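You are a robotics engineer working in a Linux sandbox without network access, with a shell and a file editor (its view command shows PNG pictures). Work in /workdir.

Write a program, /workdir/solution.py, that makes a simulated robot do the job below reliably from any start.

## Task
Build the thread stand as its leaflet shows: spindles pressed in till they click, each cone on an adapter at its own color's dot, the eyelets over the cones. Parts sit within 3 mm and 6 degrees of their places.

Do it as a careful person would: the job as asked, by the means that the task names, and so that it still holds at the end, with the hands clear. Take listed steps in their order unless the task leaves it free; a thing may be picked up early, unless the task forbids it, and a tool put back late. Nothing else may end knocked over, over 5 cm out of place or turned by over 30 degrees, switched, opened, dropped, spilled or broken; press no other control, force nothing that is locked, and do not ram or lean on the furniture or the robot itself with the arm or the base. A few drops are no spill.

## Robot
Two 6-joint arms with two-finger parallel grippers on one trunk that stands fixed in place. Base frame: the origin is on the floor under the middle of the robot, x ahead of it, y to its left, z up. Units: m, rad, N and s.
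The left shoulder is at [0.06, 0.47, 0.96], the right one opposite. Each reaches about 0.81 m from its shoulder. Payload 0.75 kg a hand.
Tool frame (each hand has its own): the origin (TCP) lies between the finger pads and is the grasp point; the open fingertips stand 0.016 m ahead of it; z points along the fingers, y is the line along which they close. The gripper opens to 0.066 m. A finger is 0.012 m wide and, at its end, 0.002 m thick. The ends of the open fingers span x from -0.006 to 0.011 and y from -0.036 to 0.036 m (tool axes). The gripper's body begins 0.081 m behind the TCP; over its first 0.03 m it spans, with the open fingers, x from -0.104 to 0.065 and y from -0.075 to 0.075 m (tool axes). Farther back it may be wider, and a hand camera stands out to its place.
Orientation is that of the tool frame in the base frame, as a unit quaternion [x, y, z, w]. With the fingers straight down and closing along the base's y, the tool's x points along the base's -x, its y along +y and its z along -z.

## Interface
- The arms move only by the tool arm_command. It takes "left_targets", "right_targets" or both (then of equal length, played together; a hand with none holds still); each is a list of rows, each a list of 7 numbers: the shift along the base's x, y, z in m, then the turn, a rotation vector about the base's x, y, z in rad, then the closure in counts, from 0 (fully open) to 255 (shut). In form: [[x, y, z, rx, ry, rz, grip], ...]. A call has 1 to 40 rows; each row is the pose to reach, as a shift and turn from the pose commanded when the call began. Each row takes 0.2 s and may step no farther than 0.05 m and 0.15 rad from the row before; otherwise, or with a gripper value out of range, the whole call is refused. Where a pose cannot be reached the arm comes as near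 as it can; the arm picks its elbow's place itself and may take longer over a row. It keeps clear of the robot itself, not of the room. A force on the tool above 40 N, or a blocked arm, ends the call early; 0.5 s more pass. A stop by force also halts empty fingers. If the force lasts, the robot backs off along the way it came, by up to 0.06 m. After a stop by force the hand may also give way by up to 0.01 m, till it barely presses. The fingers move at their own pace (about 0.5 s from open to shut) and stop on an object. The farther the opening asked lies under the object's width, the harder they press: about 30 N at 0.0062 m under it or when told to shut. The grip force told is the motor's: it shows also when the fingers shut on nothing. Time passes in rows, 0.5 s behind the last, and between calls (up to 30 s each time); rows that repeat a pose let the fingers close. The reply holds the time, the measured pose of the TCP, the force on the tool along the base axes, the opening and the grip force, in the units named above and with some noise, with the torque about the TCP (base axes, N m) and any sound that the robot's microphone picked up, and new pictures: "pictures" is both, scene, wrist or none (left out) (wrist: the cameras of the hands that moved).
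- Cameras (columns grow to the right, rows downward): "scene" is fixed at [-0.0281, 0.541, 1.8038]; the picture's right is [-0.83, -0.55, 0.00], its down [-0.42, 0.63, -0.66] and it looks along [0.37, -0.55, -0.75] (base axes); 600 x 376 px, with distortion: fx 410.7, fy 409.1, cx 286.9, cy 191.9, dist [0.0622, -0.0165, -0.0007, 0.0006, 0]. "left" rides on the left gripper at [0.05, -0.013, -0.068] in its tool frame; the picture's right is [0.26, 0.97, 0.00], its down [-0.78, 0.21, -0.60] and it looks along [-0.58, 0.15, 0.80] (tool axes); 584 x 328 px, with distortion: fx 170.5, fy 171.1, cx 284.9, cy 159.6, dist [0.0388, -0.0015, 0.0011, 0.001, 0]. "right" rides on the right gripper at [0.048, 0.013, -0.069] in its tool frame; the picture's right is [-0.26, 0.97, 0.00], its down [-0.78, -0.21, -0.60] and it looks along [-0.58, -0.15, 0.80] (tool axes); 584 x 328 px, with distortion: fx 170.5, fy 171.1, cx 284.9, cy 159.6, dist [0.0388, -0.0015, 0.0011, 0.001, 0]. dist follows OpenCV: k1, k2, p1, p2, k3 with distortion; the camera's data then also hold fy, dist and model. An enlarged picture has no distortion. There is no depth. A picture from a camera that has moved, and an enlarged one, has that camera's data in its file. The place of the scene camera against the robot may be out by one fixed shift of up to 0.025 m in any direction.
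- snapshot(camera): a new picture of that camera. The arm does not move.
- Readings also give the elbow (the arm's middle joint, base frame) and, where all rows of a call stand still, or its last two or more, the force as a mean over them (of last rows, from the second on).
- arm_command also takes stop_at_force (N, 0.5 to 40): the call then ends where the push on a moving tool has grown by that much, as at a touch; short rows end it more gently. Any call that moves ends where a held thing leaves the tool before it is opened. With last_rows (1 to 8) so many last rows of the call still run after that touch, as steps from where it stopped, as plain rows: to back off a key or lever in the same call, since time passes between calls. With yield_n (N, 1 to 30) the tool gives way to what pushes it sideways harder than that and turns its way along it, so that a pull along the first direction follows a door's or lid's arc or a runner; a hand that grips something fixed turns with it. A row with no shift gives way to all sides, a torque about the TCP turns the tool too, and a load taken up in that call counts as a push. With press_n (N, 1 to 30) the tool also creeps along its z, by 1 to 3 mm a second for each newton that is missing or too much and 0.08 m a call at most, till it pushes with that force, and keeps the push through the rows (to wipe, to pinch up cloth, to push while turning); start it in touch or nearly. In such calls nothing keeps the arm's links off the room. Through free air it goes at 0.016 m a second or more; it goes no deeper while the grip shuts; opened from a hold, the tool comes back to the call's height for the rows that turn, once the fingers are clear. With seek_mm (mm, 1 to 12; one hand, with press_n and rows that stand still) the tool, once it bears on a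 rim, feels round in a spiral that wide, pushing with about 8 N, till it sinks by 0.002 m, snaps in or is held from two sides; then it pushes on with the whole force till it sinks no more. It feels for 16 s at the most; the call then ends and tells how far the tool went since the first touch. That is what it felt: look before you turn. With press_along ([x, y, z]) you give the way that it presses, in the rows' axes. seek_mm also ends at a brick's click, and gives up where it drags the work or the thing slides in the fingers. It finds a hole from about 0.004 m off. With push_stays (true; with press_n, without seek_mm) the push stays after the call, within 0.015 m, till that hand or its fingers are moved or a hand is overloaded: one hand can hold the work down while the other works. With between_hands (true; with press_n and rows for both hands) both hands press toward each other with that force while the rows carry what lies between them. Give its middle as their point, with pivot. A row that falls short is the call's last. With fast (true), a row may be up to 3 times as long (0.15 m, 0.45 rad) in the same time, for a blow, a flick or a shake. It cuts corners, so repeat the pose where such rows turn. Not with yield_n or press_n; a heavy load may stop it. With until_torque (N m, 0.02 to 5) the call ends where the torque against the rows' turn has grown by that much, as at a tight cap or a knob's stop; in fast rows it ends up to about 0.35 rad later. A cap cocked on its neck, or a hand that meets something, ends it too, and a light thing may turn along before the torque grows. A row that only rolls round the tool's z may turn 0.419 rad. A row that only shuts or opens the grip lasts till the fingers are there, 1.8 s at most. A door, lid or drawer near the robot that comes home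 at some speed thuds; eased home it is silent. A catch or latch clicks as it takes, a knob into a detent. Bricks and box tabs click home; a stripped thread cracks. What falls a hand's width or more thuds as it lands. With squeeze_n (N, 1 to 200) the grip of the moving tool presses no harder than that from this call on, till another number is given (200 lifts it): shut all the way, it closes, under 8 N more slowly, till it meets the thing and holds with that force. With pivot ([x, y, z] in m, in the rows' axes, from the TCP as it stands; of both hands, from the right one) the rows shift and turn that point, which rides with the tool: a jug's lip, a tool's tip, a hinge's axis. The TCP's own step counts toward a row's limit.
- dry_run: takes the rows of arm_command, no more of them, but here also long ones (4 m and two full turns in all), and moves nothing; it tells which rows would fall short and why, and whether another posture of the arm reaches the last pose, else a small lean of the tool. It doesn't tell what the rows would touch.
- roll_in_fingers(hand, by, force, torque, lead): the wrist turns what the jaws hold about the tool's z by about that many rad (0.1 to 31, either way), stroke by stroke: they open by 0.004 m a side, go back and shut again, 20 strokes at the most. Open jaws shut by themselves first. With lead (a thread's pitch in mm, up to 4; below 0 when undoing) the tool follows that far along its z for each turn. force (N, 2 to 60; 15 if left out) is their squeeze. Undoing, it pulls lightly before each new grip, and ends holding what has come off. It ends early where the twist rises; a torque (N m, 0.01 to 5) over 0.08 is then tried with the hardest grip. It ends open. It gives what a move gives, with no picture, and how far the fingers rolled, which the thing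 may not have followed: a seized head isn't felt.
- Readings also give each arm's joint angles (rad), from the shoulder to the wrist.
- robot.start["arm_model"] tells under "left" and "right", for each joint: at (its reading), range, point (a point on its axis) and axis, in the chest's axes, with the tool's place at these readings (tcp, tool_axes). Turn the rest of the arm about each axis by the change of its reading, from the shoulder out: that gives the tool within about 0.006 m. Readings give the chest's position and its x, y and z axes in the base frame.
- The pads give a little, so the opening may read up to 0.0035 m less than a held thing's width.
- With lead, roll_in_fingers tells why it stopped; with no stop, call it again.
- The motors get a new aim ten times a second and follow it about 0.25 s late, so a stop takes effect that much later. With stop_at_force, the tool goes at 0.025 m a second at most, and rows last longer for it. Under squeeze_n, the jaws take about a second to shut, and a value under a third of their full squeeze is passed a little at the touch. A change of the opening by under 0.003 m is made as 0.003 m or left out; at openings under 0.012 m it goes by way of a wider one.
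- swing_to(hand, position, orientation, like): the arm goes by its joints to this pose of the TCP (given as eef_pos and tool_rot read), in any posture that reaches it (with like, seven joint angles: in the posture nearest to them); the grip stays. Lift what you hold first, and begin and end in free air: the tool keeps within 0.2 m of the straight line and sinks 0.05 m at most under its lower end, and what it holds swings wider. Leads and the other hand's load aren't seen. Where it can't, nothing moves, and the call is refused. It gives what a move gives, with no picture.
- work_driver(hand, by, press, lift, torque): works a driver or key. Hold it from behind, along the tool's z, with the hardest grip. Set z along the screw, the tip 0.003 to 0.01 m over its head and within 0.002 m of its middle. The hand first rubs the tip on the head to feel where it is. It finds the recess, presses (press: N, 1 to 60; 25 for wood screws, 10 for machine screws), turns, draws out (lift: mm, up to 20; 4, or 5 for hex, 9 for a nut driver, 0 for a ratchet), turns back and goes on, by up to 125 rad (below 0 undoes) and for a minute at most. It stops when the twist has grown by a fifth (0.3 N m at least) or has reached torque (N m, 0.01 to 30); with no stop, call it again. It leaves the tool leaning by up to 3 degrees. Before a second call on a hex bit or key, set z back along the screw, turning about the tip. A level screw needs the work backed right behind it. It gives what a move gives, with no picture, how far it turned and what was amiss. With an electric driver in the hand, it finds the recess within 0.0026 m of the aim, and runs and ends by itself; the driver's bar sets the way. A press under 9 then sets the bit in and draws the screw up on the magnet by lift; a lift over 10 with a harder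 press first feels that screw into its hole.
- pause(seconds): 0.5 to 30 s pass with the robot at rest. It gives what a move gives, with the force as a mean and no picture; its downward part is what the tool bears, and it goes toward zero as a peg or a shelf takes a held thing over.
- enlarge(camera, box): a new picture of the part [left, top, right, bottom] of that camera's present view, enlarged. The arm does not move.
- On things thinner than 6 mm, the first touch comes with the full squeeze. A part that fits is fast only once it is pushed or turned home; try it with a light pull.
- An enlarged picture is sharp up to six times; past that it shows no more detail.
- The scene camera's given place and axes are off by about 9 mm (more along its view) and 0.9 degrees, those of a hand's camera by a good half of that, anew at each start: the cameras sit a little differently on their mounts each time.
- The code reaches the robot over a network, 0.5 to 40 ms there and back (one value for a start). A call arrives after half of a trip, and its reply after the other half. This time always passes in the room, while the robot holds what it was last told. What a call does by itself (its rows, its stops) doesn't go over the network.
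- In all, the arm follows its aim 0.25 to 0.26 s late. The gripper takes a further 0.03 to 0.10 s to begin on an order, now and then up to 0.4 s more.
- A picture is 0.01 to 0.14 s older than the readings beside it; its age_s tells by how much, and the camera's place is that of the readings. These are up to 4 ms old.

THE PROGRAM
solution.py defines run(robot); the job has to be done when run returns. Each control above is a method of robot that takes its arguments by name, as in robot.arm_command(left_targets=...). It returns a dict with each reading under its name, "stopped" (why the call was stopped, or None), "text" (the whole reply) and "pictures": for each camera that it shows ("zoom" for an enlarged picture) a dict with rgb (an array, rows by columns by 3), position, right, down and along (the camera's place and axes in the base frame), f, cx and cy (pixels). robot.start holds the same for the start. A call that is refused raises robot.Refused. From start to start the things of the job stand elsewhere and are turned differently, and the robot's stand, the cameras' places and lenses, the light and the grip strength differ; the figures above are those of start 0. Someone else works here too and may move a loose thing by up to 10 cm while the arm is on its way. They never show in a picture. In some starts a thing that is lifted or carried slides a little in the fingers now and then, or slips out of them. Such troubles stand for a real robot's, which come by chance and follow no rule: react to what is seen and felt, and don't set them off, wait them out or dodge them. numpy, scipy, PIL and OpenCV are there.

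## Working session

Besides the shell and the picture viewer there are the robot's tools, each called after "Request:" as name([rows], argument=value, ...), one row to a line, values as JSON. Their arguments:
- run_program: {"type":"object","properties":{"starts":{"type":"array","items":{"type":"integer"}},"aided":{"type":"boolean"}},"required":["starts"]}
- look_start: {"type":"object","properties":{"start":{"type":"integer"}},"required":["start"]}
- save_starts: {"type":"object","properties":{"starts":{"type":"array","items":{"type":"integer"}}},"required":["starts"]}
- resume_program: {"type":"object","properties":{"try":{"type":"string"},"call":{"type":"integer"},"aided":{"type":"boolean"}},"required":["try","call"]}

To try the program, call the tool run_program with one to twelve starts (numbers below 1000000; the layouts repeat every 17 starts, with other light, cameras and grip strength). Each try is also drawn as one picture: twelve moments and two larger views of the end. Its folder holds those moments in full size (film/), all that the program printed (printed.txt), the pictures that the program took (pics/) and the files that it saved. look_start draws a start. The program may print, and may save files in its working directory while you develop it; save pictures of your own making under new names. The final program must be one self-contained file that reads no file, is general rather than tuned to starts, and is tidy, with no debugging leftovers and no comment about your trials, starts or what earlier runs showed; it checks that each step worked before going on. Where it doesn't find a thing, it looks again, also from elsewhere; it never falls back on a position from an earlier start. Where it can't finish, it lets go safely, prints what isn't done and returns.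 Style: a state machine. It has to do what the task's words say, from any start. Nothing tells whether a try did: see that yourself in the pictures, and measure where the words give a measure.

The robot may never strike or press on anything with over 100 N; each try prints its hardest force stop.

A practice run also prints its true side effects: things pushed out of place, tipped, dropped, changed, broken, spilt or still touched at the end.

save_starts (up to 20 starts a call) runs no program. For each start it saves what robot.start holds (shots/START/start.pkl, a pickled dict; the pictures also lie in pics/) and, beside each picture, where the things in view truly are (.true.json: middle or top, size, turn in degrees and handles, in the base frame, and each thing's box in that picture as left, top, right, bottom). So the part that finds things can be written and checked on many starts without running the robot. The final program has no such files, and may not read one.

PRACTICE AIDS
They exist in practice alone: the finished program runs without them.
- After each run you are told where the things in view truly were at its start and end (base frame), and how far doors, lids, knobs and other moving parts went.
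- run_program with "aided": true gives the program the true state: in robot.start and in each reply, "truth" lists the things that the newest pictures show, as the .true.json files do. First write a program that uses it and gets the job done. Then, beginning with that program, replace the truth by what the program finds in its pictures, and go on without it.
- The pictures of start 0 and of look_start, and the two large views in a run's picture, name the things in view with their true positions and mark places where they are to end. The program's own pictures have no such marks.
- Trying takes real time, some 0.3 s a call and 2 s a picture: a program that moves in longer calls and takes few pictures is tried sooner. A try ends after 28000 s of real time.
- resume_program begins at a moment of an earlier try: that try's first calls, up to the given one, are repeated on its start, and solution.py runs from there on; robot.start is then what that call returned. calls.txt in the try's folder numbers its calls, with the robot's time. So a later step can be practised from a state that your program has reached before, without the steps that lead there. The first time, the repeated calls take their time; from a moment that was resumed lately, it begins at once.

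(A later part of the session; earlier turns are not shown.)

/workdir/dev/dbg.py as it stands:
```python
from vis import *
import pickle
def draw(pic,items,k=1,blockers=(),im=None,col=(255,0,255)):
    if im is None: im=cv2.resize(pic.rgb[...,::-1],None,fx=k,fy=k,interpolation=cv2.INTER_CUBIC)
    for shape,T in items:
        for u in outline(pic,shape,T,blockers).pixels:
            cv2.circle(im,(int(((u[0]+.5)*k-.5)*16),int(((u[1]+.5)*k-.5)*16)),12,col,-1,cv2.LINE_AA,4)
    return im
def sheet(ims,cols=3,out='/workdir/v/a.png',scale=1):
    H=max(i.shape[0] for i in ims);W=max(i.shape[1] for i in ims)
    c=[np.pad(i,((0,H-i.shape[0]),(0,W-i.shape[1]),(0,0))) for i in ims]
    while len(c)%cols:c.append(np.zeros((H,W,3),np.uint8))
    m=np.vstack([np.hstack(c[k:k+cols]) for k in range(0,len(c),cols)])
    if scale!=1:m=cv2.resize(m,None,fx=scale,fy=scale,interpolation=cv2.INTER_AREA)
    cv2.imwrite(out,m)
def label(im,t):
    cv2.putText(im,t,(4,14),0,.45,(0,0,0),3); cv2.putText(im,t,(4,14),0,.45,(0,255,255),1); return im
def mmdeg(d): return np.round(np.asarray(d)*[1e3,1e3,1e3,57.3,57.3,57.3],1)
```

```bash
cd /workdir && cat dev/vis.py dev/bench.py
```

```text
from shapes import *
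from collections import namedtuple

# ---------------------------------------------------------------- pictures

GAMMA = 2.2
BINS = 8

# Middle and tolerance of each material's warmth, hue and lightness (logarithms), against the table's.
PAINTS = {"table": ((0.00, 0.00, 0.0), (0.26, 0.10, 0.9)), "wood": ((0.03, -0.17, 0.35), (0.28, 0.09, 0.65)),
          "beige": ((-0.50, -0.10, 0.8), (0.16, 0.07, 0.6)), "grey": ((-0.77, 0.01, 0.3), (0.28, 0.10, 0.62)),
          "white": ((-0.70, 0.00, 1.0), (0.29, 0.09, 1.05)), "steel": ((-0.55, 0.04, 0.2), (0.40, 0.11, 1.3)),
          "tan": ((-0.34, -0.09, 0.8), (0.20, 0.10, 0.55)), "black": ((-0.75, 0.00, -0.6), (0.35, 0.20, 1.0)),
          "mint": ((-0.70, -0.45, 0.5), (0.35, 0.28, 1.0)),
          "red": ((0.45, 1.00, -0.2), (0.60, 0.55, 1.2)), "yellow": ((0.65, -1.10, 0.7), (0.70, 0.60, 1.2)),
          "green": ((-0.95, -1.25, 0.4), (0.45, 0.55, 1.2)), "blue": ((-1.75, 0.16, 0.1), (0.55, 0.35, 1.2))}


class Picture:
    """One picture with its lens; `pose` is where its camera is taken to be."""

    def __init__(self, data):
        self.rgb = np.ascontiguousarray(data["rgb"])
        self.height, self.width = self.rgb.shape[:2]
        self.f = np.array([data["f"], data.get("fy", data["f"])], float)
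        self.centre = np.array([data["cx"], data["cy"]], float) - 0.5
        self.dist = np.asarray(data.get("dist", np.zeros(5)), float)
        u, _, vt = np.linalg.svd(np.c_[data["right"], data["down"], data["along"]])
        self.pose = pose(u @ vt, data["position"])
        self.cast = np.float32([0.75, 0.0, 4.2])
        self.edge_maps, self.paint_maps = {}, {}

    @property
    def eye(self):
        return self.pose[:3, 3]

    @cached_property
    def light(self):
        """The picture in linear light, where a blurred edge keeps its true place."""
        return cv2.GaussianBlur((self.rgb.astype(np.float32) / 255) ** GAMMA, (0, 0), 0.8)

    @cached_property
    def tone(self):
        """Warmth, hue and lightness of each pixel."""
        red, green, blue = np.moveaxis(np.log(cv2.GaussianBlur(self.rgb.astype(np.float32), (0, 0), 0.8) + 4), 2, 0)
        return np.dstack([red - blue, red + blue - 2 * green, green])

    def table_tone(self):
        """The tone of the table's top, if enough of it shows."""
        tone, (x, y) = self.tone[::4, ::4], self.footprint(4)
        bare = (x > 0.3) & (x < 0.7) & (np.abs(y) < 0.6) & (tone[..., 0] > 0.5) & (np.abs(tone[..., 1]) < 0.1)
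        return np.median(tone[bare], axis=0) if bare.mean() > 0.03 else None

    def likeness(self, paint):
        """For each pixel, from 0 to 1, how much it looks like one of the materials named."""
        if paint not in self.paint_maps:
            misses = [cv2.transform(np.square(np.square((self.tone - (middle + self.cast)) / tolerance)), np.ones((1, 3)))
                      for middle, tolerance in np.float32([PAINTS[name] for name in paint.split()])]
            self.paint_maps[paint] = np.exp(-np.min(misses, axis=0))
        return self.paint_maps[paint]

    def silhouette(self, shape, T):
        mask = np.zeros((self.height, self.width), np.uint8)
        for corners in shape.corners:
            points = apply(T, corners)
            points = points[(points - self.eye) @ self.pose[:3, 2] > 0.005]
            if len(points) > 2:
                cv2.fillConvexPoly(mask, cv2.convexHull(self.project(points).round().astype(np.int32)), 1)
        return mask > 0

    def project(self, points):
        local = apply(inv(self.pose), points)
        xy = (local[..., :2] / np.maximum(local[..., 2:], 1e-4)).clip(-3, 3)
        if self.dist.any():
            k1, k2, p1, p2, _ = self.dist
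            x, y = xy[..., 0], xy[..., 1]
            r2 = x * x + y * y
            k = 1 + k1 * r2 + k2 * np.minimum(r2, 4) ** 2
            xy = np.stack([x * k + 2 * p1 * x * y + p2 * (r2 + 2 * x * x),
                           y * k + p1 * (r2 + 2 * y * y) + 2 * p2 * x * y], -1)
        return xy * self.f + self.centre

    def rays(self, pixels):
        bent = (np.asarray(pixels, float).reshape(-1, 2) - self.centre) / self.f
        xy = cv2.undistortPoints(bent[:, None], np.eye(3), self.dist)[:, 0]
        return unit(np.c_[xy, np.ones(len(xy))] @ self.pose[:3, :3].T)

    def on_level(self, pixels, z):
        rays = self.rays(pixels)
        return self.eye + rays * ((z - self.eye[2]) / np.minimum(rays[:, 2], -1e-3))[:, None]

    def footprint(self, step):
        """Where the ray of every so-manieth pixel meets the table's level: its x and its y."""
        rows, columns = np.mgrid[:self.height:step, :self.width:step]
        return self.on_level(np.c_[columns.ravel(), rows.ravel()], TABLE).T[:2].reshape(2, *rows.shape)

    def over(self, front, back, right):
        """The pixels that look down onto the table's top between these edges."""
        x, y = self.footprint(4)
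        within = ((x > front) & (x < back) & (y > right) & (y < 0.6)).astype(np.uint8)
        return cv2.resize(within, (self.width, self.height)) > 0

    def inside(self, pixels, margin=0):
        return ((pixels >= margin) & (pixels <= (self.width - 1 - margin, self.height - 1 - margin))).all(-1)

    def find_edges(self, pixels, normals, reach):
        """Offset along each normal to the best edge within reach (pixels), and that edge's strength."""
        n = int(np.ceil(reach)) + 2
        s = np.arange(-n, n + 1)
        line = pixels[:, None] + normals[:, None] * s[:, None]
        side = normals[:, None, ::-1] * (1.5, -1.5)
        profile = sum(sample(self.light, line + k * side) for k in (-1, 0, 1)) / 3
        slope = np.linalg.norm(profile[:, 2:] - profile[:, :-2], axis=2)
        shade = 255 * profile ** (1 / GAMMA)
        strength = np.linalg.norm(shade[:, 3:-1] - shade[:, 1:-3], axis=2) / 2
        peak = (slope[:, 1:-1] >= slope[:, :-2]) & (slope[:, 1:-1] >= slope[:, 2:])
        worth = peak * np.sqrt(strength) * np.exp(-0.5 * (s[2:-2] / (0.6 * reach)) ** 2)
        k, rows = worth.argmax(1), np.arange(len(pixels))
        a, b, c = slope[rows, k], slope[rows, k + 1], slope[rows, k + 2]
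        fine = (0.5 * (a - c) / np.minimum(a - 2 * b + c, -1e-9)).clip(-0.5, 0.5)
        return s[k + 2] + fine, strength[rows, k] * (worth.max(1) > 0)

    def edge_map(self, scale):
        """For each edge direction, how clearly such an edge lies within about `scale` pixels."""
        if scale not in self.edge_maps:
            small = cv2.resize(self.rgb.astype(np.float32), (self.width // scale, self.height // scale),
                               interpolation=cv2.INTER_AREA)
            small = cv2.GaussianBlur(small, (0, 0), 1.0 if scale == 1 else 0.6)
            gx, gy = cv2.Sobel(small, cv2.CV_32F, 1, 0) / 8, cv2.Sobel(small, cv2.CV_32F, 0, 1) / 8
            xx, yy, xy = (gx * gx).sum(2), (gy * gy).sum(2), (gx * gy).sum(2)
            turn, power = 0.5 * np.arctan2(2 * xy, xx - yy), xx + yy
            clear = power / (power + 40 * scale ** 0.5)
            maps = np.array([cv2.GaussianBlur(clear * np.cos(turn - k * np.pi / BINS) ** 6, (0, 0), 0.8)
                             for k in range(BINS)], np.float32)
            self.edge_maps[scale] = np.pad(maps - 0.7 * maps.mean(0), ((0, 0), (1, 1), (1, 1)))
        return self.edge_maps[scale]

    def edge_score(self, pixels, bins, scale):
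        maps = self.edge_map(scale)
        ratio = np.array([maps.shape[2] - 2, maps.shape[1] - 2]) / (self.width, self.height)
        cell = ((pixels + 0.5) * ratio + 1).clip(0, (maps.shape[2] - 1, maps.shape[1] - 1)).astype(int)
        return maps[bins, cell[..., 1], cell[..., 0]]


def sample(image, pixels):
    """The image's values at the pixels (any array that ends in column and row)."""
    pixels = np.asarray(pixels, np.float32)
    grid = pixels.reshape(-1, pixels.shape[-2], 2)
    out = cv2.remap(image, grid, None, cv2.INTER_LINEAR, borderMode=cv2.BORDER_REPLICATE)
    return out.reshape(pixels.shape[:-1] + image.shape[2:])


def mosaic(whole, parts, region):
    """The data of one large picture of the region's points, stitched from a whole view and enlarged parts of it."""
    whole, tiles, f = Picture(whole), [Picture(part) for part in parts], min(part["f"] for part in parts)
    span = (whole.project(region).clip(0, (whole.width - 1, whole.height - 1)) - whole.centre) / whole.f
    low, high = span.min(0), span.max(0)
    x, y = np.meshgrid(*(np.arange(a, b, 1 / f) for a, b in zip(low, high)))
    points = apply(whole.pose, np.dstack([x, y, np.ones_like(x)]))
    ground = sample(whole.rgb.astype(np.float32), whole.project(points))
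    total, weight = ground * 1e-3, 1e-3
    for tile in tiles:
        pixels = tile.project(points)
        share = np.minimum(pixels, (tile.width - 1, tile.height - 1) - pixels).min(2, keepdims=True).clip(0, 30)
        part, within = sample(tile.rgb.astype(np.float32), pixels), share[..., 0] > 0
        total = total + share * part * np.median((ground[within] + 1) / (part[within] + 1), axis=0)
        weight = weight + share
    return dict(parts[0], rgb=(total / weight).clip(0, 255).round().astype(np.uint8), f=f, fy=f,
                cx=0.5 - low[0] * f, cy=0.5 - low[1] * f)


def grown(mask, pixels):
    return cv2.dilate(mask.astype(np.uint8), np.ones((2 * pixels + 1,) * 2)) > 0


def hidden_by(blockers, eye, points, slack=0.7 * MM):
    """Which points are hidden from the eye by any of the (shape, pose) pairs."""
    hidden = np.zeros(len(points), bool)
    rays = points - eye
    for shape, T in blockers:
        middle, radius = shape.ball
        to = apply(T, middle) - eye
        t = (rays @ to / (rays * rays).sum(1)).clip(0, 1)
        near = ~hidden & (np.linalg.norm(rays * t[:, None] - to, axis=1) < radius + slack)
        if near.any():
            back = inv(T)
            ahead = points[near] - unit(rays[near]) * 4 * slack
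            hidden[near] = shape.hides(apply(back, eye), apply(back, ahead), slack)
    return hidden


# ---------------------------------------------------------------- fitting shapes to pictures

Outline = namedtuple("Outline", "points pixels normals weights")
Fit = namedtuple("Fit", "pose info support share cover")


def leverage_at(offset, axes):
    """Takes a shift and turn in the given axes to the shift and turn at a point `offset` from the pivot."""
    M = np.zeros((6, 6))
    M[:3, :3] = M[3:, 3:] = axes
    M[:3, 3:] = np.cross(axes.T, offset).T
    return M


def spread(shifts, turns, axes=np.eye(3), pivot=(0, 0, 0)):
    """Covariance of a pose from its doubt along and about some axes, turning about an offset pivot."""
    M = leverage_at(-np.asarray(pivot, float), axes)
    doubt = np.r_[np.broadcast_to(shifts, 3), np.broadcast_to(turns, 3)]
    return M @ np.diag(np.maximum(doubt, 1e-5) ** 2) @ M.T


def outline(picture, shape, T, blockers):
    points, tangents, weights = shape.contour(apply(inv(T), picture.eye))
    points, tangents = apply(T, points), tangents @ T[:3, :3].T
    pixels = picture.project(points)
    shown = picture.inside(pixels, 3)
    shown[shown] = ~hidden_by(blockers, picture.eye, points[shown])
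    points, pixels = points[shown], pixels[shown]
    step = picture.project(points + tangents[shown] * shape.step * MM * 0.1) - pixels
    crowding = np.minimum(1, np.linalg.norm(step, axis=1) * 10 / 2.5)
    return Outline(points, pixels, unit(step)[:, ::-1] * (1, -1), weights[shown] * crowding)


def leverage(picture, line, origin):
    """Pixels that each outline point moves along its normal for a shift or turn of the shape."""
    slope = np.stack([((picture.project(line.points + e * 1e-5) - line.pixels) * line.normals).sum(1) / 1e-5
                      for e in np.eye(3)], 1)
    return np.c_[slope, np.cross(line.points - origin, slope)]


def core_in_view(picture, shape, T, blockers):
    points = apply(T, shape.core)
    return points[picture.inside(picture.project(points)) & ~hidden_by(blockers, picture.eye, points)]


def search(picture, shape, paint, T, cov, blockers, keep=3):
    """The few poses within the doubt `cov` of T that match the picture's edges and colours best."""
    line, core = outline(picture, shape, T, blockers), core_in_view(picture, shape, T, blockers)
    if len(line.points) < 12 or len(core) < 4:
        return [T]
    J = leverage(picture, line, T[:3, 3])
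    blur = np.sqrt(((J @ cov) * J).sum(1).mean())
    if blur < 1.5:
        return [T]
    rng = np.random.default_rng(0)
    some = rng.permutation(len(line.points))[:110]
    arms = np.r_[line.points[some], rng.permutation(core)[:30]] - T[:3, 3]
    weights = line.weights[some] / line.weights[some].sum()
    bins = np.round(np.arctan2(line.normals[some, 1], line.normals[some, 0]) / np.pi * BINS).astype(int) % BINS
    root = np.linalg.cholesky(cov)
    _, gain, modes = np.linalg.svd(J @ root / np.sqrt(len(J)), full_matrices=False)
    size = np.ptp(line.pixels, axis=0).max()
    scale = int(np.clip(2 ** np.round(np.log2(max(1, min(blur / 3, size / 24)))), 1, 8))
    tries = np.r_[np.zeros((1, 6)), rng.normal(size=(int(np.clip(150 * (blur / scale) ** 2, 400, 8000)), 6)) * 1.2]
    scales = [scale] + [s for s in (8, 4, 2, 1) if s <= scale] + [1]
    for level, scale in enumerate(scales):
        d = tries @ root.T
        pixels = picture.project(T[:3, 3] + d[:, None, :3]
                                 + arms @ Rotation.from_rotvec(d[:, 3:]).as_matrix().transpose(0, 2, 1))
        score = (picture.edge_score(pixels[:, :len(some)], bins, scale) @ weights - 0.002 * (tries ** 2).sum(1)
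                 + 0.3 * sample(picture.likeness(paint), pixels[:, len(some):]).mean(1))
        last = level == len(scales) - 1
        best = distinct(tries, tries @ modes.T * gain, score, 3 if last else 0.7 * scale, keep if last else 24)
        jitter = rng.normal(size=(len(best), 40, 6)) * np.minimum(0.6, 0.55 * scale / gain) @ modes
        jitter[:, 0] = 0
        tries = (best[:, None] + jitter).reshape(-1, 6)
    return [moved(T, root @ b) for b in best]


def distinct(items, places, scores, apart, count):
    """The items with the best scores, leaving out those whose place is near that of a better one."""
    order, chosen = np.argsort(-scores)[:600], []
    while len(order) and len(chosen) < count:
        chosen.append(order[0])
        order = order[np.linalg.norm(places[order] - places[order[0]], axis=1) > apart]
    return items[chosen]


def refine(picture, shape, paint, T, prior, cov, blockers):
    """Pull the shape's outline onto the nearest edges, held back by the prior pose and its doubt."""
    stiff = np.linalg.inv(cov)
    for reach in (5, 4, 3, 2.5, 2.5):
        line = outline(picture, shape, T, blockers)
        if not len(line.points):
            return Fit(prior, np.zeros((6, 6)), 0.0, 0.0, 0.0)
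        J = leverage(picture, line, T[:3, 3])
        offset, strength = picture.find_edges(line.pixels, line.normals, reach)
        weights, pull, d = line.weights * ((strength - 1.5) / 4).clip(0, 1), stiff @ gap(prior, T), np.zeros(6)
        for width in (reach / 3, reach / 4.5, reach / 6):
            w = weights / (1 + ((offset - J @ d) / width) ** 2) ** 1.5
            info = J.T @ (J * w[:, None])
            d = np.linalg.solve(info + stiff, J.T @ (w * offset) + pull)
        T = moved(T, d)
    support = weights @ np.exp(-0.5 * ((offset - J @ d) / 0.7) ** 2)
    core = core_in_view(picture, shape, T, blockers)
    cover = sample(picture.likeness(paint), picture.project(core)).mean() if len(core) else 0.0
    return Fit(T, info, support, support / max(line.weights.sum(), 1.0), cover)


def fit(picture, shape, paint, T, cov, blockers, keep=3):
    """The shape's pose near T that suits the picture best, with the evidence for it."""
    stiff = np.linalg.inv(cov)
    fits = [refine(picture, shape, paint, start, T, cov, blockers)
            for start in search(picture, shape, paint, T, cov, blockers, keep)]
    return max(fits, key=lambda f: merit(f) - 0.5 * gap(f.pose, T) @ stiff @ gap(f.pose, T))


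def merit(found):
    return found.support * (found.share * found.cover) ** 0.5
from arm import *
from kinds import *

# ---------------------------------------------------------------- keeping track of the table

SURE = 0.55


class Bench:
    """The robot's arms and cameras, and all that they have found on the table."""

    def __init__(self, robot):
        self.belief, self.things = Belief(), []
        self.arms = [Arm(self.belief, robot, side) for side in ("left", "right")]
        self.overview = Camera(self.belief, robot, "scene")
        self.front, self.back, self.wall = 0.2, 0.9, -0.8

    def other(self, arm):
        return self.arms[arm is self.arms[0]]

    def all(self, name):
        return [thing for thing in self.things if thing.kind.name == name]

    def one(self, name):
        return next(iter(self.all(name)), None)

    def solids(self, *but):
        return [thing.solid for thing in self.things if thing not in but]

    def blockers(self, camera, *but):
        """What may hide things from a camera; of its own arm, only the fingers are in front of it."""
        parts = [arm.body()[:1 if arm is camera.arm else None] for arm in self.arms]
        return self.solids(*but) + sum(parts, [])

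    def calibrate_hand(self, arm):
        """Learn where the hand's camera sits from how it sees the open fingers."""
        tips = Thing(self.belief, Kind("fingers", fingers(arm.width), "black", least_cover=0.2), np.eye(4),
                     spread(0, 0), arm)
        ends = tips.corners[tips.kind.shape.vertices[:, 2] > 0]
        near = np.r_[ends, ends - arm.pose[:3, 2] * 0.025]
        return all([arm.camera.measure(arm.camera.take(points), tips, []) for points in (None, near)])

    def panorama(self):
        """One sharp picture of the whole table from the fixed camera."""
        camera = self.overview
        whole = camera.shoot()
        self.find_table(camera.develop(whole))
        ends = np.linspace(self.wall, 0.42, 7)
        tiles = [camera.shoot(box_corners((self.front, a, TABLE), (self.front + 0.33, b, TABLE + 0.05)))
                 for a, b in zip(ends, ends[1:])]
        region = box_corners((self.front - 0.03, self.wall, TABLE), (self.back, 0.42, TABLE + 0.25))
        return camera.develop(mosaic(whole, tiles, region))

    def find_table(self, picture):
        """Where the table's front edge and the wall at its right end are."""
        picture.pose = self.overview.pose
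        mask = cv2.morphologyEx((picture.likeness("table") > 0.5).astype(np.uint8), cv2.MORPH_OPEN, np.ones((3, 3)))
        x, y, _ = picture.on_level(np.c_[columns, rows], TABLE).T
        near = (x > 0.15) & (x < 1.0) & (y > -0.95) & (y < 0.4)
        if near.sum() > 200:
            self.front, self.back = np.percentile(x[near], (0.7, 99))
            self.wall = np.percentile(y[near & (x < 0.65)], 0.5)

    def in_view(self, camera, picture, thing):
        """The share of a thing that the picture should show."""
        shown = core_in_view(picture, *thing.solid, self.blockers(camera, thing))
        return len(shown) / len(thing.kind.shape.core)

    def measure(self, camera, picture, thing):
        found = camera.measure(picture, thing, self.blockers(camera, thing))
        if found:
            thing.quality = max(thing.quality, found.share * found.cover)
        return found

    def study(self, camera, picture, names=tuple(KINDS)):
        """Measure the known things in a picture, forget the loose ones that are gone, and add new ones."""
        kinds = [KINDS[name] for name in names]
        for thing in sum((self.all(name) for name in names), []):
            shown = self.in_view(camera, picture, thing)
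            if shown > 0.35 and not self.measure(camera, picture, thing) and shown > 0.85 and not thing.parent:
                self.things.remove(thing)
        for kind in kinds:
            if sum(thing.quality > SURE for thing in self.all(kind.name)) < kind.count:
                self.look_on_table(camera, picture, kind)
            if kind.name == "rack":
                self.look_in_rack(camera, picture)
            loose = sorted((thing for thing in self.all(kind.name) if not thing.parent), key=lambda t: t.quality)
            for thing in loose[:max(0, len(self.all(kind.name)) - kind.count)]:
                self.things.remove(thing)

    def enter(self, camera, picture, kind, seen, level=TABLE):
        """Add a thing that has just been sighted, tied to the camera that saw it."""
        thing = Thing(self.belief, kind, kind.settled(seen, level), kind.doubt(seen, 0.04))
        found = camera.measure(picture, thing, self.blockers(camera), seen)
        if found:
            thing.quality = found.share * found.cover
            self.things.append(thing)

    def look_in_rack(self, camera, picture):
        for rack in self.all("rack"):
            for name, place in [("mast", RACK_SLOT)] + [("spindle", hole) for hole in RACK_HOLES]:
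                kind, T, blockers = KINDS[name], rack.pose @ shift(*place), self.blockers(camera)
                if self.has_room(picture, kind, T, blockers, rack):
                    found = fit(picture, kind.shape, kind.paint, T, spread((2 * MM, 2 * MM, 0), 0.7 * DEG), blockers, 1)
                    if kind.matches(found):
                        self.enter(camera, picture, kind, found.pose, TABLE + place[2])

    def look_on_table(self, camera, picture, kind):
        """Explain the patches of a kind's colour that no known thing accounts for, the largest first."""
        known, spent = self.accounted_for(camera, picture), ~picture.over(self.front, self.back, self.wall)
        for _ in range(2 * kind.count + 2):
            blob = self.largest_blob(picture, kind, ~(known | spent))
            if blob is None:
                return
            found = self.explain(camera, picture, kind, blob, known)
            if found:
                self.enter(camera, picture, kind, found.pose)
                known |= grown(picture.silhouette(kind.shape, found.pose), 2)
            else:
                spent |= blob

    def accounted_for(self, camera, picture):
        known = np.zeros((picture.height, picture.width), bool)
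        for thing in self.things:
            own = picture.silhouette(*thing.solid)
            if thing.kind.name in ("base", "rack"):
                own &= picture.likeness("white") < np.maximum(picture.likeness(thing.kind.paint), 0.5)
            known |= own
        for solid in self.blockers(camera, *self.things):
            known |= picture.silhouette(*solid)
        return grown(known, 2)

    def largest_blob(self, picture, kind, free):
        """The largest patch of the kind's colour that could be a good part of such a thing."""
        seeds = ((picture.likeness(kind.paint) > 0.5) & free).astype(np.uint8)
        _, labels, stats, middles = cv2.connectedComponentsWithStats(seeds)
        for k in 1 + np.argsort(-stats[1:, cv2.CC_STAT_AREA])[:12]:
            x, y, _ = picture.on_level(middles[k], TABLE + kind.shape.ball[0][2])[0]
            whole = picture.silhouette(kind.shape, shift(x, y) @ kind.resting(kind.tilts[0])).sum()
            if stats[k, cv2.CC_STAT_AREA] > max(0.12 * whole, 25):
                return labels == k
        return None

    def explain(self, camera, picture, kind, blob, known):
        """The best fit of a resting thing of this kind to a patch of its colour, if any will do."""
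        blockers, fits = self.blockers(camera), []
        for T in self.guesses(picture, kind, blob, known):
            if self.has_room(picture, kind, T, blockers) and spill(picture, kind, T) < kind.most_spill + 0.25:
                doubt = kind.doubt(T, 0.002 + 0.06 * kind.shape.ball[1] + 2 * kind.roughness) + camera.level_doubt(T[:3, 3])
                found = fit(picture, kind.shape, kind.paint, T, doubt, blockers, 2)
                beside = spill(picture, kind, found.pose)
                if kind.matches(found) and beside < kind.most_spill:
                    if self.has_room(picture, kind, found.pose, blockers):
                        fits.append((merit(found) * (1 - 0.4 * beside / kind.most_spill), len(fits), found))
        return max(fits)[2] if fits else None

    def guesses(self, picture, kind, blob, known):
        """For each way of resting, the poses that put most of the thing onto its colour."""
        rng = np.random.default_rng(0)
        pixels = np.argwhere(blob)[:, ::-1]
        hope = cv2.GaussianBlur(np.where(known, 0.4, picture.likeness(kind.paint)).astype(np.float32), (0, 0), 1.5)
        hope[[0, -1]] = hope[:, [0, -1]] = 0.3
        guesses = []
        for tilt in kind.tilts:
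            rest, turns = kind.resting(tilt), bool(tilt % 180) or not kind.round
            core, n = apply(rest, kind.shape.core[::2]), 6000 if turns else 600
            rays, yaws = picture.rays(rng.choice(pixels, n)), rng.uniform(-1, 1, n) * kind.most_yaw * turns
            points = core @ turn(0, 1, -yaws)
            pinned = points[np.arange(n), rng.integers(len(core), size=n)]
            offsets = picture.eye + rays * ((pinned[:, 2] - picture.eye[2]) / rays[:, 2])[:, None] - pinned
            scores = sample(hope, picture.project(points + offsets[:, None])).mean(1) * (offsets[:, 0] > self.front)
            tries, headings = np.c_[offsets[:, :2], yaws, scores], np.c_[np.cos(yaws), np.sin(yaws)]
            for x, y, yaw, score in distinct(tries, headings, scores, 0.7, 2):
                guesses.append((score, flat(x, y, 0, yaw) @ rest))
                if kind.symmetry == 1 and kind.most_yaw == np.pi:
                    middle = core.mean(0) * (1, 1, 0)
                    guesses.append((score, flat(x, y, 0, yaw) @ flat(*2 * middle, np.pi) @ rest))
        least = max(0.8 * max(score for score, _ in guesses), kind.least_cover)
        return [T for score, T in guesses if score > least]

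    def has_room(self, picture, kind, T, blockers, *but):
        """Whether most of such a thing would be in plain view, and not inside another one."""
        core = apply(T, kind.shape.core)
        return (len(core_in_view(picture, kind.shape, T, blockers)) > 0.5 * len(core)
                and all((shape.distance(apply(inv(S), core)) < -0.5 * MM).mean() < 0.2 for shape, S in self.solids(*but)))


def spill(picture, kind, T):
    """How much of the thing's own colour lies round it; a true sighting stands out from its surroundings."""
    own = picture.silhouette(kind.shape, T)
    ring = grown(own, 6) & ~grown(own, 2)
    return picture.likeness(kind.paint)[ring].sum() / max(ring.sum(), 1)
```

```bash
cd /workdir && cat dev/plan.py dev/job.py dev/harness.py
```

```text
from bench import *

# ---------------------------------------------------------------- planning grips and ways

DOWN = np.diag([-1.0, 1.0, -1.0])
PAD_MIDDLE = 0.003
STAND_OFF = 0.055
HOVER = 0.015
PASS_COST = 3.0
# The least room, and ample room, for the fingers, the rest of the hand, the forearm and a load.
AT_WORK = np.array([(1.2, 7), (5, 20), (10, 25), (1, 5)]) * MM
ON_THE_WAY = np.array([(2, 25), (4, 30), (8, 30), (2, 25)]) * MM

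# Where each shape may be gripped: the point and the width (mm), the jaws' turn (degrees), and how bad a place it is.
HOLDS = {SPINDLE: [((0, 0, z), 11, 0, cost) for z, cost in ((17, 0.3), (25, 0), (33, 0), (42, 0.1), (52, 0.4))],
         ADAPTER: [((0, 0, 16), 22.5, 0, 0), ((0, 0, 7), 24, 0, 1), ((0, 0, 21), 21.5, 0, 0.6)],
         CONE: [((0, 0, 57), 34.5, 0, 0), ((0, 0, 25), 40, 0, 1)],
         MAST: [((0, 0, z), width, spin, cost) for width, spin in ((24, 0), (8, 90))
                for z, cost in ((50, 0.3), (80, 0), (100, 0), (122, 0.1))],
         BAR: [hold for spin in (0, 180) for hold in (((0, 0, 14), 32, spin, 0), ((0, 0, 10), 20, spin + 90, 0.2),
                                                      ((0, 66, 3), 10, spin + 90, 4), ((0, -66, 3), 10, spin + 90, 4))]}
Grip = namedtuple("Grip", "pose width opening cost")
Option = namedtuple("Option", "cost choice")
NO_OPTION = Option(np.inf, None)


def between(a, A, b, B, enough):
    """The room between two placed shapes, if it is less than enough."""
    T, room = inv(A) @ B, enough
    for shape, points in ((a, apply(T, b.cloud)), (b, apply(inv(T), a.vertices))):
        near = ((points > shape.bounds[0] - enough) & (points < shape.bounds[1] + enough)).all(1)
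        if near.any():
            room = min(room, shape.distance(points[near]).min())
    return room


def hand(side, T, width):
    return [(fingers(round(width, 3)), T), (PALM[side], T)]


class Space:
    """The free room among some solids, over the table and short of the wall."""

    def __init__(self, solids, floor=-np.inf, wall=-np.inf):
        self.solids, self.floor, self.wall = solids, floor, wall
        self.middles = np.array([apply(T, shape.ball[0]) for shape, T in solids])
        self.radii = np.array([shape.ball[1] for shape, _ in solids])

    def room(self, shape, T, enough):
        _, y, z = apply(T, shape.vertices).min(0)
        room = min(enough, z - self.floor, y - self.wall)
        apart = np.linalg.norm(self.middles - apply(T, shape.ball[0]), axis=1) - self.radii - shape.ball[1]
        for k in np.argsort(apart):
            if room > max(apart[k], 0):
                room = between(shape, T, *self.solids[k], room)
        return room

    def crowding(self, parts, margins=AT_WORK):
        """0 where all of an arm's parts have ample room, 1 or more where one has too little."""
        worst = 0.0
        for (shape, T), (least, ample) in zip(parts, margins):
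            if worst < 1:
                worst = max(worst, (ample - self.room(shape, T, ample)) / (ample - least))
        return worst

    def cost(self, stages):
        """The cost of the most crowded of several stages of a move."""
        worst = 0.0
        for parts in stages:
            worst = max(worst, self.crowding(parts))
            if worst >= 1:
                return np.inf
        return 4 * worst ** 2


def space_for(bench, arm, *but):
    return Space(bench.solids(arm.load, *but) + bench.other(arm).body(), TABLE, bench.wall)


def limb(side, q, width):
    """Fingers, hand and forearm at a posture."""
    points, _, tool = chain(side, q)
    return hand(side, tool, width) + [(LINK, along(points[3] - points[2], points[2]))]


def backing(side, T, width, distances=(0, 0.025, STAND_OFF)):
    """The stages of a hand that comes up to, or backs off from, the pose T."""
    return (limb(side, joints_for(side, T @ shift(z=-d)), width) for d in distances)


def ease(side, tools, lift=0.0):
    """The strain of working at these tool poses, backing off from them, and rising from them."""
    stages = [joints_for(side, T) for T in (tools, tools @ shift(z=-STAND_OFF), shift(z=lift) @ tools)]
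    smooth = np.ptp(stages, axis=0).max(-1) < 1.2
    return np.where(smooth, np.mean([strain(q) for q in stages], axis=0), np.inf)


def cheapest(estimates, settle, limit=300):
    """The best option that settle(*index) gives, trying the indices in the order of their low estimates."""
    best = NO_OPTION
    for k in np.argsort(estimates, axis=None, kind="stable")[:limit]:
        if not estimates.flat[k] < best.cost - 0.15:
            break
        extra, choice = settle(*np.unravel_index(k, estimates.shape))
        if estimates.flat[k] + extra < best.cost:
            best = Option(estimates.flat[k] + extra, choice)
    return best


@lru_cache(maxsize=None)
def grips_on(shape):
    """The tool poses in a shape's frame, leaning either way, in which the open hand has room round it."""
    grips, itself = [], Space([(shape, np.eye(4))])
    for point, width, spin, cost in HOLDS[shape]:
        for lean in np.arange(-165, 180, 15) * DEG:
            R = rot(EZ * spin * DEG) @ rot(-EY * lean) @ DOWN
            for depth, play, extra in ((4, 7, 0), (9, 7, 0.4), (9, 4, 1.2), (12, 5, 2.0)):
                T = pose(R, np.array(point) * MM) @ shift(-PAD_MIDDLE, 0, -depth * MM)
                opening = (width + 2 * play) * MM
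                crowding = itself.crowding(hand("right", T, opening), AT_WORK * (1, 0.55))
                if crowding < 1:
                    grips.append(Grip(T, width * MM, opening, cost + extra + 2 * crowding ** 2))
    return grips


class Plan:
    """How one part gets from where it is into the hand that can put it on its seat."""

    def __init__(self, bench, part, seat, lead):
        self.bench, self.part, self.lead = bench, part, lead
        self.fitter = min(bench.arms, key=lambda arm: np.linalg.norm(SHOULDER[arm.side] - seat[:3, 3]))
        self.seats, self.grips = seat @ part.kind.twins, grips_on(part.kind.shape)
        self.poses = part.kind.twins @ np.array([grip.pose for grip in self.grips])[:, None]
        self.costs = np.array([[grip.cost] for grip in self.grips])
        self.seat_estimates = self.seat_ease(seat @ self.poses).min(1, keepdims=True)
        self.spaces = {arm: Space(bench.solids(part), TABLE, bench.wall) for arm in bench.arms}
        self.seat_cost = lru_cache(None)(lambda k: self.seating(self.grips[k]).cost - self.seat_estimates[k, 0])
        self.pass_cost = lru_cache(None)(lambda k, giver: self.taking(giver, self.grips[k], self.hands_cost).cost)

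    def seat_ease(self, tools):
        return ease(self.fitter.side, tools, self.lead + HOVER) + 1.5 * (1 + tools[..., 2, 2])

    def seating(self, grip):
        """The best way round to seat the part in this grip: its pose on the seat."""
        side, tools = self.fitter.side, self.seats @ grip.pose

        def settle(k):
            lifted = [limb(side, joints_for(side, shift(z=z) @ tools[k]), grip.width)
                      for z in (self.lead / 2, self.lead + HOVER)]
            return self.spaces[self.fitter].cost([*backing(side, tools[k], grip.opening), *lifted]), self.seats[k]
        return cheapest(self.seat_ease(tools), settle)

    def picking(self, arms, lift):
        """The best of these arms and its grip to pick the part up with."""
        tools = self.part.pose @ self.poses
        estimates = np.array([ease(arm.side, tools, lift) + self.costs + self.onward_estimates(arm) for arm in arms])

        def settle(a, k, j):
            arm, grip = arms[a], self.grips[k]._replace(pose=self.poses[k, j])
            lifted = limb(arm.side, joints_for(arm.side, shift(z=lift) @ tools[k, j]), grip.width)
            cost = self.spaces[arm].cost([*backing(arm.side, tools[k, j], grip.opening), lifted])
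            if np.isfinite(cost):
                cost += self.onward_cost(arm, k) - self.onward_estimates(arm)[k, 0]
            return cost, (arm, grip)
        return cheapest(estimates, settle, 3000)

    def onward_estimates(self, arm):
        """Low estimates of what is still to do once the arm holds the part, for each grip."""
        least = (self.seat_estimates + self.costs).min()
        if arm is self.fitter:
            return np.minimum(self.seat_estimates, 2 * PASS_COST + least + 2)
        return np.full_like(self.costs, PASS_COST + least)

    def onward_cost(self, arm, k):
        if arm is not self.fitter:
            return PASS_COST + self.pass_cost(k, arm)
        direct = self.seat_estimates[k, 0] + self.seat_cost(k) if np.isfinite(self.seat_estimates[k, 0]) else np.inf
        return min(direct, 2 * PASS_COST + (self.seat_estimates + self.costs).min() + 6)

    def hands_cost(self, giver, held, grip):
        """How much the two hands crowd each other while one comes up and the other leaves."""
        cost, pairs = 0.0, ((giver, held, self.bench.other(giver), grip), (self.bench.other(giver), grip, giver, held))
        for holder, hold, mover, move in pairs:
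            if np.isfinite(cost):
                space = Space(hand(holder.side, hold.pose, hold.width))
                cost += space.cost(hand(mover.side, move.pose @ shift(z=-d), move.opening) for d in (0, 0.03))
        return Option(cost, grip)

    def taking(self, giver, held, judge):
        """The best grip for the other hand to take the part over with."""
        taker = self.bench.other(giver)
        apart = np.linalg.norm(self.poses[..., :3, 3] - held.pose[:3, 3], axis=-1)
        facing = self.poses[..., :3, 2] @ held.pose[:3, 2]
        estimates = self.costs + self.onward_estimates(taker) + np.maximum(facing + 0.3, 0)
        estimates = np.where((facing < 0.35) & (apart > 0.016), estimates, np.inf)

        def settle(k, j):
            cost, choice = judge(giver, held, self.grips[k]._replace(pose=self.poses[k, j]))
            if np.isfinite(cost) and (taker is self.fitter or judge != self.hands_cost):
                cost += self.onward_cost(taker, k) - self.onward_estimates(taker)[k, 0]
            return cost, choice
        return cheapest(estimates, settle, 400)

    def passing(self, giver, held):
        """The part's pose where the hands meet, and the other hand's grip."""
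        rng, taker = np.random.default_rng(0), self.bench.other(giver)
        meetings = np.tile(np.eye(4), (12000, 1, 1))
        meetings[:, :3, :3] = Rotation.random(len(meetings), rng).as_matrix()
        low = np.array([max(self.bench.front + 0.04, 0.36), -0.12, TABLE + 0.14])
        meetings[:, :3, 3] = low + rng.random((len(meetings), 3)) * (0.07, 0.24, 0.16)
        meetings = meetings @ inv(shift(*self.part.kind.shape.ball[0]))
        giving = ease(giver.side, meetings @ held.pose) + 4 * (meetings[:, 2, 3] - low[2])
        best = np.argsort(giving)[:1500]
        meetings, giving = meetings[best], giving[best]

        def judge(giver, held, grip):
            cost = self.hands_cost(giver, held, grip).cost
            if not np.isfinite(cost):
                return NO_OPTION

            def settle(k):
                stages = [*backing(giver.side, meetings[k] @ held.pose, held.opening, (0, STAND_OFF)),
                          *backing(taker.side, meetings[k] @ grip.pose, grip.opening, (0, STAND_OFF))]
                worst = max(self.spaces[giver].crowding(parts, ON_THE_WAY * 1.5) for parts in stages)
                return 4 * worst ** 2 if worst < 1 else np.inf, (meetings[k], grip)
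            meeting = cheapest(giving + ease(taker.side, meetings @ grip.pose), settle, 25)
            return Option(cost + meeting.cost - giving[0], meeting.choice)
        return self.taking(giver, held, judge)


def tucked(waist):
    return np.array([waist, -0.62, 1.75, 0.0, 1.85, 0.0])


def route(space, arm, goal):
    """The postures to pass through on the best way to the goal, or None where every way is blocked."""
    def stage(q):
        parts = limb(arm.side, q, arm.width)
        return parts + [(arm.load.kind.shape, parts[0][1] @ arm.load.local)] if arm.load else parts

    def exits(q):
        T = tool_at(arm.side, q)
        near = [joints_for(arm.side, shift(z=up) @ T @ shift(z=-back))
                for back, up in ((0, 0.05), (0.05, 0), (0, 0.11), (0.05, 0.09))]
        near = [[q]] + [[q, p] for p in near if np.isfinite(strain(p)) and np.abs(p - q).max() < 1]
        return near + [way + [tucked(q[0])] for way in near]

    @lru_cache(maxsize=None)
    def leg_cost(a, b):
        count, total = int(sweep(a, b) / 0.02) + 1, 0.0
        for q in np.linspace(a, b, count + 1)[1:]:
            crowding = space.crowding(stage(q), ON_THE_WAY)
            if crowding > tightest:
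                return np.inf
            total += crowding ** 2 * sweep(a, b) / count
        return total

    def settle(k):
        cost = 0.0
        for a, b in zip(ways[k], ways[k][1:]):
            cost += 60 * leg_cost(tuple(a), tuple(b)) if np.isfinite(cost) else 0
        return cost, ways[k]

    tightest = max(1.0, *(space.crowding(stage(q), ON_THE_WAY) + 0.02 for q in (arm.posture, goal)))
    ways = [out + back[::-1] for out in exits(arm.posture) for back in exits(goal)]
    lengths = np.array([sum(sweep(a, b) + 0.03 for a, b in zip(way, way[1:])) for way in ways])
    return cheapest(lengths, settle).choice


def sweep(a, b):
    """Roughly how far the hand travels between two postures."""
    return np.linalg.norm(np.subtract(a, b) * (0.5, 0.5, 0.4, 0.22, 0.22, 0.12))
from plan import *
from enum import Enum, auto

# ---------------------------------------------------------------- the job

State = Enum("State", "SURVEY NEXT_STEP PICK PASS SEAT RECOVER FINISH END")
LIFT = 0.04


class Setback(Exception):
    """A move did not do what it was meant to."""


@dataclass(eq=False)
class Step:
    """One part to fit: on which earlier step's part, where on it, and how far it slides on."""
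    name: str
    host: "Step"
    seat: np.ndarray
    lead: float
    part: Thing = None

    @property
    def target(self):
        return self.host.part.pose @ self.seat


def leaflet_steps(base, colours):
    plate = Step("base", None, None, 0, base)
    spindles = [Step("spindle", plate, shift(*hole), PEG) for hole in HOLES]
    adapters = [Step("adapter", spindle, shift(z=FLANGE), SPINDLE_TOP - FLANGE) for spindle in spindles]
    cones = [Step(colour + " cone", spindle, shift(z=FLANGE), SPINDLE_TOP - FLANGE)
             for colour, spindle in zip(colours, spindles)]
    mast = Step("mast", plate, shift(*SOCKET_MOUTH) @ shift(z=-0.02), 0.02)
    return spindles + adapters + cones + [mast, Step("bar", mast, shift(z=MAST_SHOULDER), MAST_TOP - MAST_SHOULDER)]


class Builder:
    def __init__(self, robot):
        self.bench, self.steps, self.step, self.part = Bench(robot), [], None, None
        self.state = State.SURVEY

    def advance(self):
        try:
            self.state = getattr(self, self.state.name.lower())()
        except Setback as setback:
            print(f"{self.state.name.lower()}: {setback}")
            self.state = State.RECOVER

    # ---- states

    def survey(self):
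        bench = self.bench
        for arm in bench.arms:
            bench.calibrate_hand(arm)
            arm.travel([arm.posture, self.rest_posture(arm)])
        bench.study(bench.overview, bench.panorama())
        for arm, name in zip(bench.arms, ("rack", "base")):
            self.look_down_on(arm, bench.one(name).middle)
            self.park(arm)
        self.steps = leaflet_steps(bench.one("base"), COLOURS)
        return State.NEXT_STEP

    def next_step(self):
        self.step = next((step for step in self.steps if not step.part), None)
        return State.PICK if self.step else State.FINISH

    def pick(self):
        bench = self.bench
        parts = [thing for thing in bench.all(self.step.name) if not thing.parent]
        options = [(self.plan(part).picking(bench.arms, LIFT), part) for part in parts]
        option, self.part = min(options, key=lambda o: o[0].cost, default=(NO_OPTION, None))
        if not option.choice:
            raise Setback("no grip")
        arm, grip = option.choice
        self.park(bench.other(arm))
        self.take_hold(arm, grip)
        arm.glide(shift(z=LIFT) @ arm.pose)
        self.check_hold(arm)
        return self.onward(arm)

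    def pass_(self):
        giver = self.part.parent
        taker = self.bench.other(giver)
        option = self.plan(self.part).passing(giver, giver.grip)
        if not option.choice:
            raise Setback("no way to hand it over")
        meeting, grip = option.choice
        self.go(giver, meeting @ giver.grip.pose)
        self.check_hold(giver)
        self.take_hold(taker, grip)
        self.let_go(giver)
        self.park(giver)
        self.check_hold(taker)
        return self.onward(taker)

    def seat(self):
        arm, step, part = self.part.parent, self.step, self.part
        seat = self.plan(part).seating(arm.grip).choice
        twist = inv(step.target) @ seat

        def tool(height):
            return step.target @ twist @ shift(z=height) @ inv(part.local)

        self.go(arm, tool(step.lead + HOVER))
        for height in (0.008, 0.003):
            self.sight(arm)
            arm.glide(tool(step.lead + height), 0.004)
        self.sight(arm)
        self.insert(arm, tool)
        part.put(step.seat @ twist, spread(0.3 * MM, 1 * DEG), step.host.part)
        step.part = part
        self.let_go(arm)
        return State.NEXT_STEP

    def recover(self):
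        return State.END

    def finish(self):
        for arm in self.bench.arms:
            self.park(arm)
        return State.END

    # ---- moves

    def plan(self, part):
        return Plan(self.bench, part, self.step.target, self.step.lead)

    def onward(self, arm):
        plan = self.plan(self.part)
        return State.SEAT if arm is plan.fitter and plan.seating(arm.grip).choice is not None else State.PASS

    def go(self, arm, goal):
        """Travel to a tool pose or a posture, round whatever is in the way."""
        goal = joints_for(arm.side, goal) if goal.ndim == 2 else goal
        way = route(space_for(self.bench, arm), arm, goal) if np.isfinite(strain(goal)) else None
        if way is None:
            raise Setback(f"no free way for the {arm.side} hand")
        if not arm.travel(way):
            raise Setback(f"the {arm.side} hand was stopped on its way")

    def rest_posture(self, arm):
        """The tucked posture that hides least of the table from the fixed camera."""
        table = np.array([(x, y, TABLE) for x in np.arange(0.3, 0.7, 0.04) for y in np.arange(-0.68, 0.42, 0.04)])
        postures = [tucked(waist) for waist in ((0.9, 0.6, 1.2, 1.5) if arm.side == "left" else (0.0, 0.3, 0.6))]
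        eye = self.bench.overview.pose[:3, 3]
        return min(postures, key=lambda q: hidden_by(arm.body(q), eye, table, 0.02).sum())

    def park(self, arm):
        rest = self.rest_posture(arm)
        if sweep(arm.posture, rest) > 0.05:
            self.go(arm, rest)

    def look_down_on(self, arm, point):
        """Study the table round a point with the hand's camera, from well above."""
        heading = yaw_of(flat(0, 0, 0, np.arctan2(*(point - SHOULDER[arm.side])[1::-1])))
        views = np.array([pose(R, point * (1, 1, 0) + EZ * (TABLE + 0.24) - R @ (0.048, 0, 0) * (1, 1, 0)
                               - rot(EZ * heading) @ EX * back)
                          for back in (0.05, 0.1, 0.15, 0.2) for lean in (-10, 0, 10, 20)
                          for R in [rot(EZ * heading / 2) @ rot(-EY * lean * DEG) @ DOWN]])
        aim = unit(point - views[:, :3, 3]) @ np.eye(3)
        off_axis = np.arccos((aim * (views[:, :3, :3] @ unit((-0.42, 0, 0.9)))).sum(1))
        self.go(arm, views[np.argmin(strain(joints_for(arm.side, views)) + 8 * off_axis ** 2)])
        self.bench.study(arm.camera, arm.camera.take(box_corners(point - (0.12, 0.17, 0), point + (0.08, 0.17, 0))))

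    def take_hold(self, arm, grip):
        bench, part = self.bench, self.part
        self.go(arm, part.pose @ grip.pose @ shift(z=-STAND_OFF))
        arm.open_to(grip.opening)
        picture = arm.camera.take()
        for thing in bench.things:
            if thing is not part and bench.in_view(arm.camera, picture, thing) > 0.4 and thing.kind.roughness < MM:
                bench.measure(arm.camera, picture, thing)
        if not bench.measure(arm.camera, picture, part):
            raise Setback(f"the {part.kind.name} is not where it was")
        arm.glide(part.pose @ grip.pose @ shift(z=-0.024))
        if not bench.measure(arm.camera, arm.camera.take(part.corners), part):
            raise Setback(f"the {part.kind.name} is not where it was")
        arm.glide(part.pose @ grip.pose, 0.006)
        held = inv(arm.pose) @ part.pose
        arm.open_to(0)
        if not -4.5 * MM < arm.width - grip.width < 2 * MM:
            raise Setback(f"the fingers closed to {arm.width / MM:.1f} mm")
        held[:3, 3] -= EY * apply(held @ grip.pose, (PAD_MIDDLE, 0, 0.006))[1]
        part.put(held, spread((1.5 * MM, MM, 1.5 * MM), (2 * DEG, 4 * DEG, 2 * DEG), pivot=-held[:3, 3]), arm)
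        arm.load, arm.grip = part, grip

    def check_hold(self, arm):
        part = arm.load
        if not self.bench.measure(arm.camera, arm.camera.take(part.corners), part):
            raise Setback(f"the {part.kind.name} is not in the hand")
        arm.grip = arm.grip._replace(pose=inv(part.local))

    def let_go(self, arm):
        arm.open_to(arm.grip.opening)
        arm.load = None
        arm.glide(arm.pose @ shift(z=-STAND_OFF))

    def sight(self, arm):
        bench, part, host = self.bench, arm.load, self.step.host.part
        middle = apply(self.step.target, EZ * self.step.lead)
        region = np.r_[part.corners, box_corners(middle - (0.04, 0.05, 0), middle + (0.04, 0.05, 0))]
        for camera in (arm.camera, bench.overview):
            picture = camera.take(region)
            for thing in dict.fromkeys((bench.one("base"), host, part)):
                if bench.in_view(camera, picture, thing) > 0.1:
                    bench.measure(camera, picture, thing)

    def insert(self, arm, tool):
        step = self.step
        if step.name in ("spindle", "mast", "bar"):
            arm.command(np.zeros((3, 6)), press_n=20 if step.name == "spindle" else 10, seek_mm=4, press_along=[0, 0, -1])
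            print(arm.reply["text"][-400:])
        else:
            arm.glide(tool(0.0), 0.005, free=False)


setattr(Builder, "pass", Builder.pass_)


def run(robot):
    builder = Builder(robot)
    while builder.state is not State.END:
        builder.advance()
"""dev only: logging, state pickles, overlays"""
import os; os.environ['OMP_NUM_THREADS']=os.environ['OPENBLAS_NUM_THREADS']='1'
import sys,time,pickle,glob,re,traceback
import job,shapes,kinds,belief,arm as armmod,bench as benchmod,plan
from job import *
from dbg import draw,label,mmdeg,sheet
cv2.setNumThreads(1)
np.set_printoptions(precision=2,suppress=True,linewidth=200)
SH={k:v for k,v in vars(shapes).items() if isinstance(v,Shape)}
LOG=None
def log(*a):
    if LOG: print(*a,file=LOG,flush=True)
class Rec:
    def __init__(s,r,n=0): s.r=r; s.start=r.start; s.n=n; s.truth=[]; s.Refused=getattr(r,'Refused',Exception); s.last=None
    def __getattr__(s,name):
        f=getattr(s.r,name)
        def call(**k):
            s.n+=1; r=f(**k); s.last=r
            if r.get('truth'): s.truth=r['truth']
            if name=='arm_command':
                side='left' if 'left_targets' in k else 'right'; rows=k[side+'_targets']
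                ex={a:b for a,b in k.items() if a not in('left_targets','right_targets','pictures')}
                snd=[l for l in r['text'].split('\n') if not re.match(r'((t|left_\w+( \w+)?|right_\w+( \w+)?|chest \w+|truth):|\w+ joints allow)',l) and l.strip()]
                log(f"#{s.n} {side[0]} {len(rows)} rows g{rows[-1][6]} {ex or ''} F{np.array(r[side+'_force'])} w{r[side+'_grip_width']*1e3:.1f} {r['stopped'] or ''} {' | '.join(snd)[:500]}")
            return r
        return call
class Pk(pickle.Pickler):
    def persistent_id(s,o):
        if isinstance(o,Rec): return 'robot'
        if isinstance(o,Shape): return 'shape:'+next((k for k,v in SH.items() if v is o),'THIMBLE')
        if isinstance(o,Kind): return 'kind:'+o.name
class Un(pickle.Unpickler):
    def persistent_load(s,p):
        if p=='robot': return s.robot
        a,b=p.split(':'); return SH[b] if a=='shape' else KINDS.get(b)
def load(fn,robot=None):
    u=Un(open(fn,'rb')); u.robot=robot; return u.load()
def save(b,fn): Pk(open(fn,'wb')).dump(b)
REC=None; PIC={}
def flush():
    if PIC.get('im') is not None: cv2.imwrite(f"ov/{PIC['n']:03d}.jpg",label(PIC['im'],f"{PIC['n']} "+' '.join(PIC['txt'])),[1,88])
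    PIC.clear()
def install():
    M0=Camera.measure; G0=Arm.glide; T0=Arm.travel
    def measure(s,picture,thing,blockers,seen=None):
        T=inv(s.pose)@thing.pose; f=M0(s,picture,thing,blockers,seen)
        if PIC.get('p') is not picture: flush(); PIC.update(p=picture,n=REC.n,im=None,txt=[])
        d=gap(inv(s.pose)@thing.pose,T); picture.pose=s.pose
        PIC['im']=draw(picture,[thing.solid],blockers=blockers,im=PIC['im'],col=(255,0,255) if f else (0,0,255)); PIC['txt'].append(thing.kind.name[:4]+(f'{f.share:.2f}' if f else 'X'))
        log(f"   #{REC.n} {s.name} {'new ' if seen is not None else ''}{thing.kind.name} "+(f"sh{f.share:.2f} cov{f.cover:.2f} sup{f.support:.0f} d{mmdeg(d)}" if f else 'FAILED'))
        return f
    def glide(s,T,*a,**k):
        r=G0(s,T,*a,**k); log(f'      glide miss {mmdeg(gap(s.pose,T))}'); return r
    def travel(s,way):
        r=T0(s,way); log(f'      travel {len(way)-1} legs miss {mmdeg(gap(s.pose,tool_at(s.side,way[-1])))} q{s.joints} off{s.offset/DEG}'); return r
    F0=Arm.follow; SAG=open('sag.txt','w')
    def follow(s,postures,free=True,**k):
        q0=s.joints; r=F0(s,postures,free,**k)
        if r: print(s.side,REC.n,int(free),*np.r_[s.aim,s.joints,s.heading,q0,s.force,s.reply[s.side+'_ft_torque']].round(5),file=SAG,flush=True)
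        return r
    Arm.follow=follow
    Camera.measure=measure; Arm.glide=glide; Arm.travel=travel
def run(robot,resume=None,until=lambda b:False,tweak=None):
    global LOG,REC
    LOG=open('log.txt','w'); os.makedirs('ov',exist_ok=True); os.makedirs('st',exist_ok=True); install()
    REC=Rec(robot,resume[1] if resume else 0); t0=time.time()
    b=load(sorted(glob.glob(f'/workdir/runs/{resume[0]}/st/{resume[1]:04d}_*'))[0],REC) if resume else Builder(REC)
    if tweak: tweak(b)
    try:
        while b.state is not State.END and not until(b):
            k=sum(1 for s in b.steps if s.part)
            log(f"== call {REC.n} {b.state.name} {b.step.name if b.step else ''} done {k} wall {time.time()-t0:.0f} cpu {time.process_time():.0f}")
            save(b,f'st/{REC.n:04d}_{b.state.name}.pkl'); b.advance()
    except Exception: traceback.print_exc(file=sys.stdout)
    flush(); save(b,f'st/{REC.n:04d}_zend.pkl')
    print(f'done {sum(1 for s in b.steps if s.part)} calls {REC.n} wall {time.time()-t0:.0f} cpu {time.process_time():.0f}')
```

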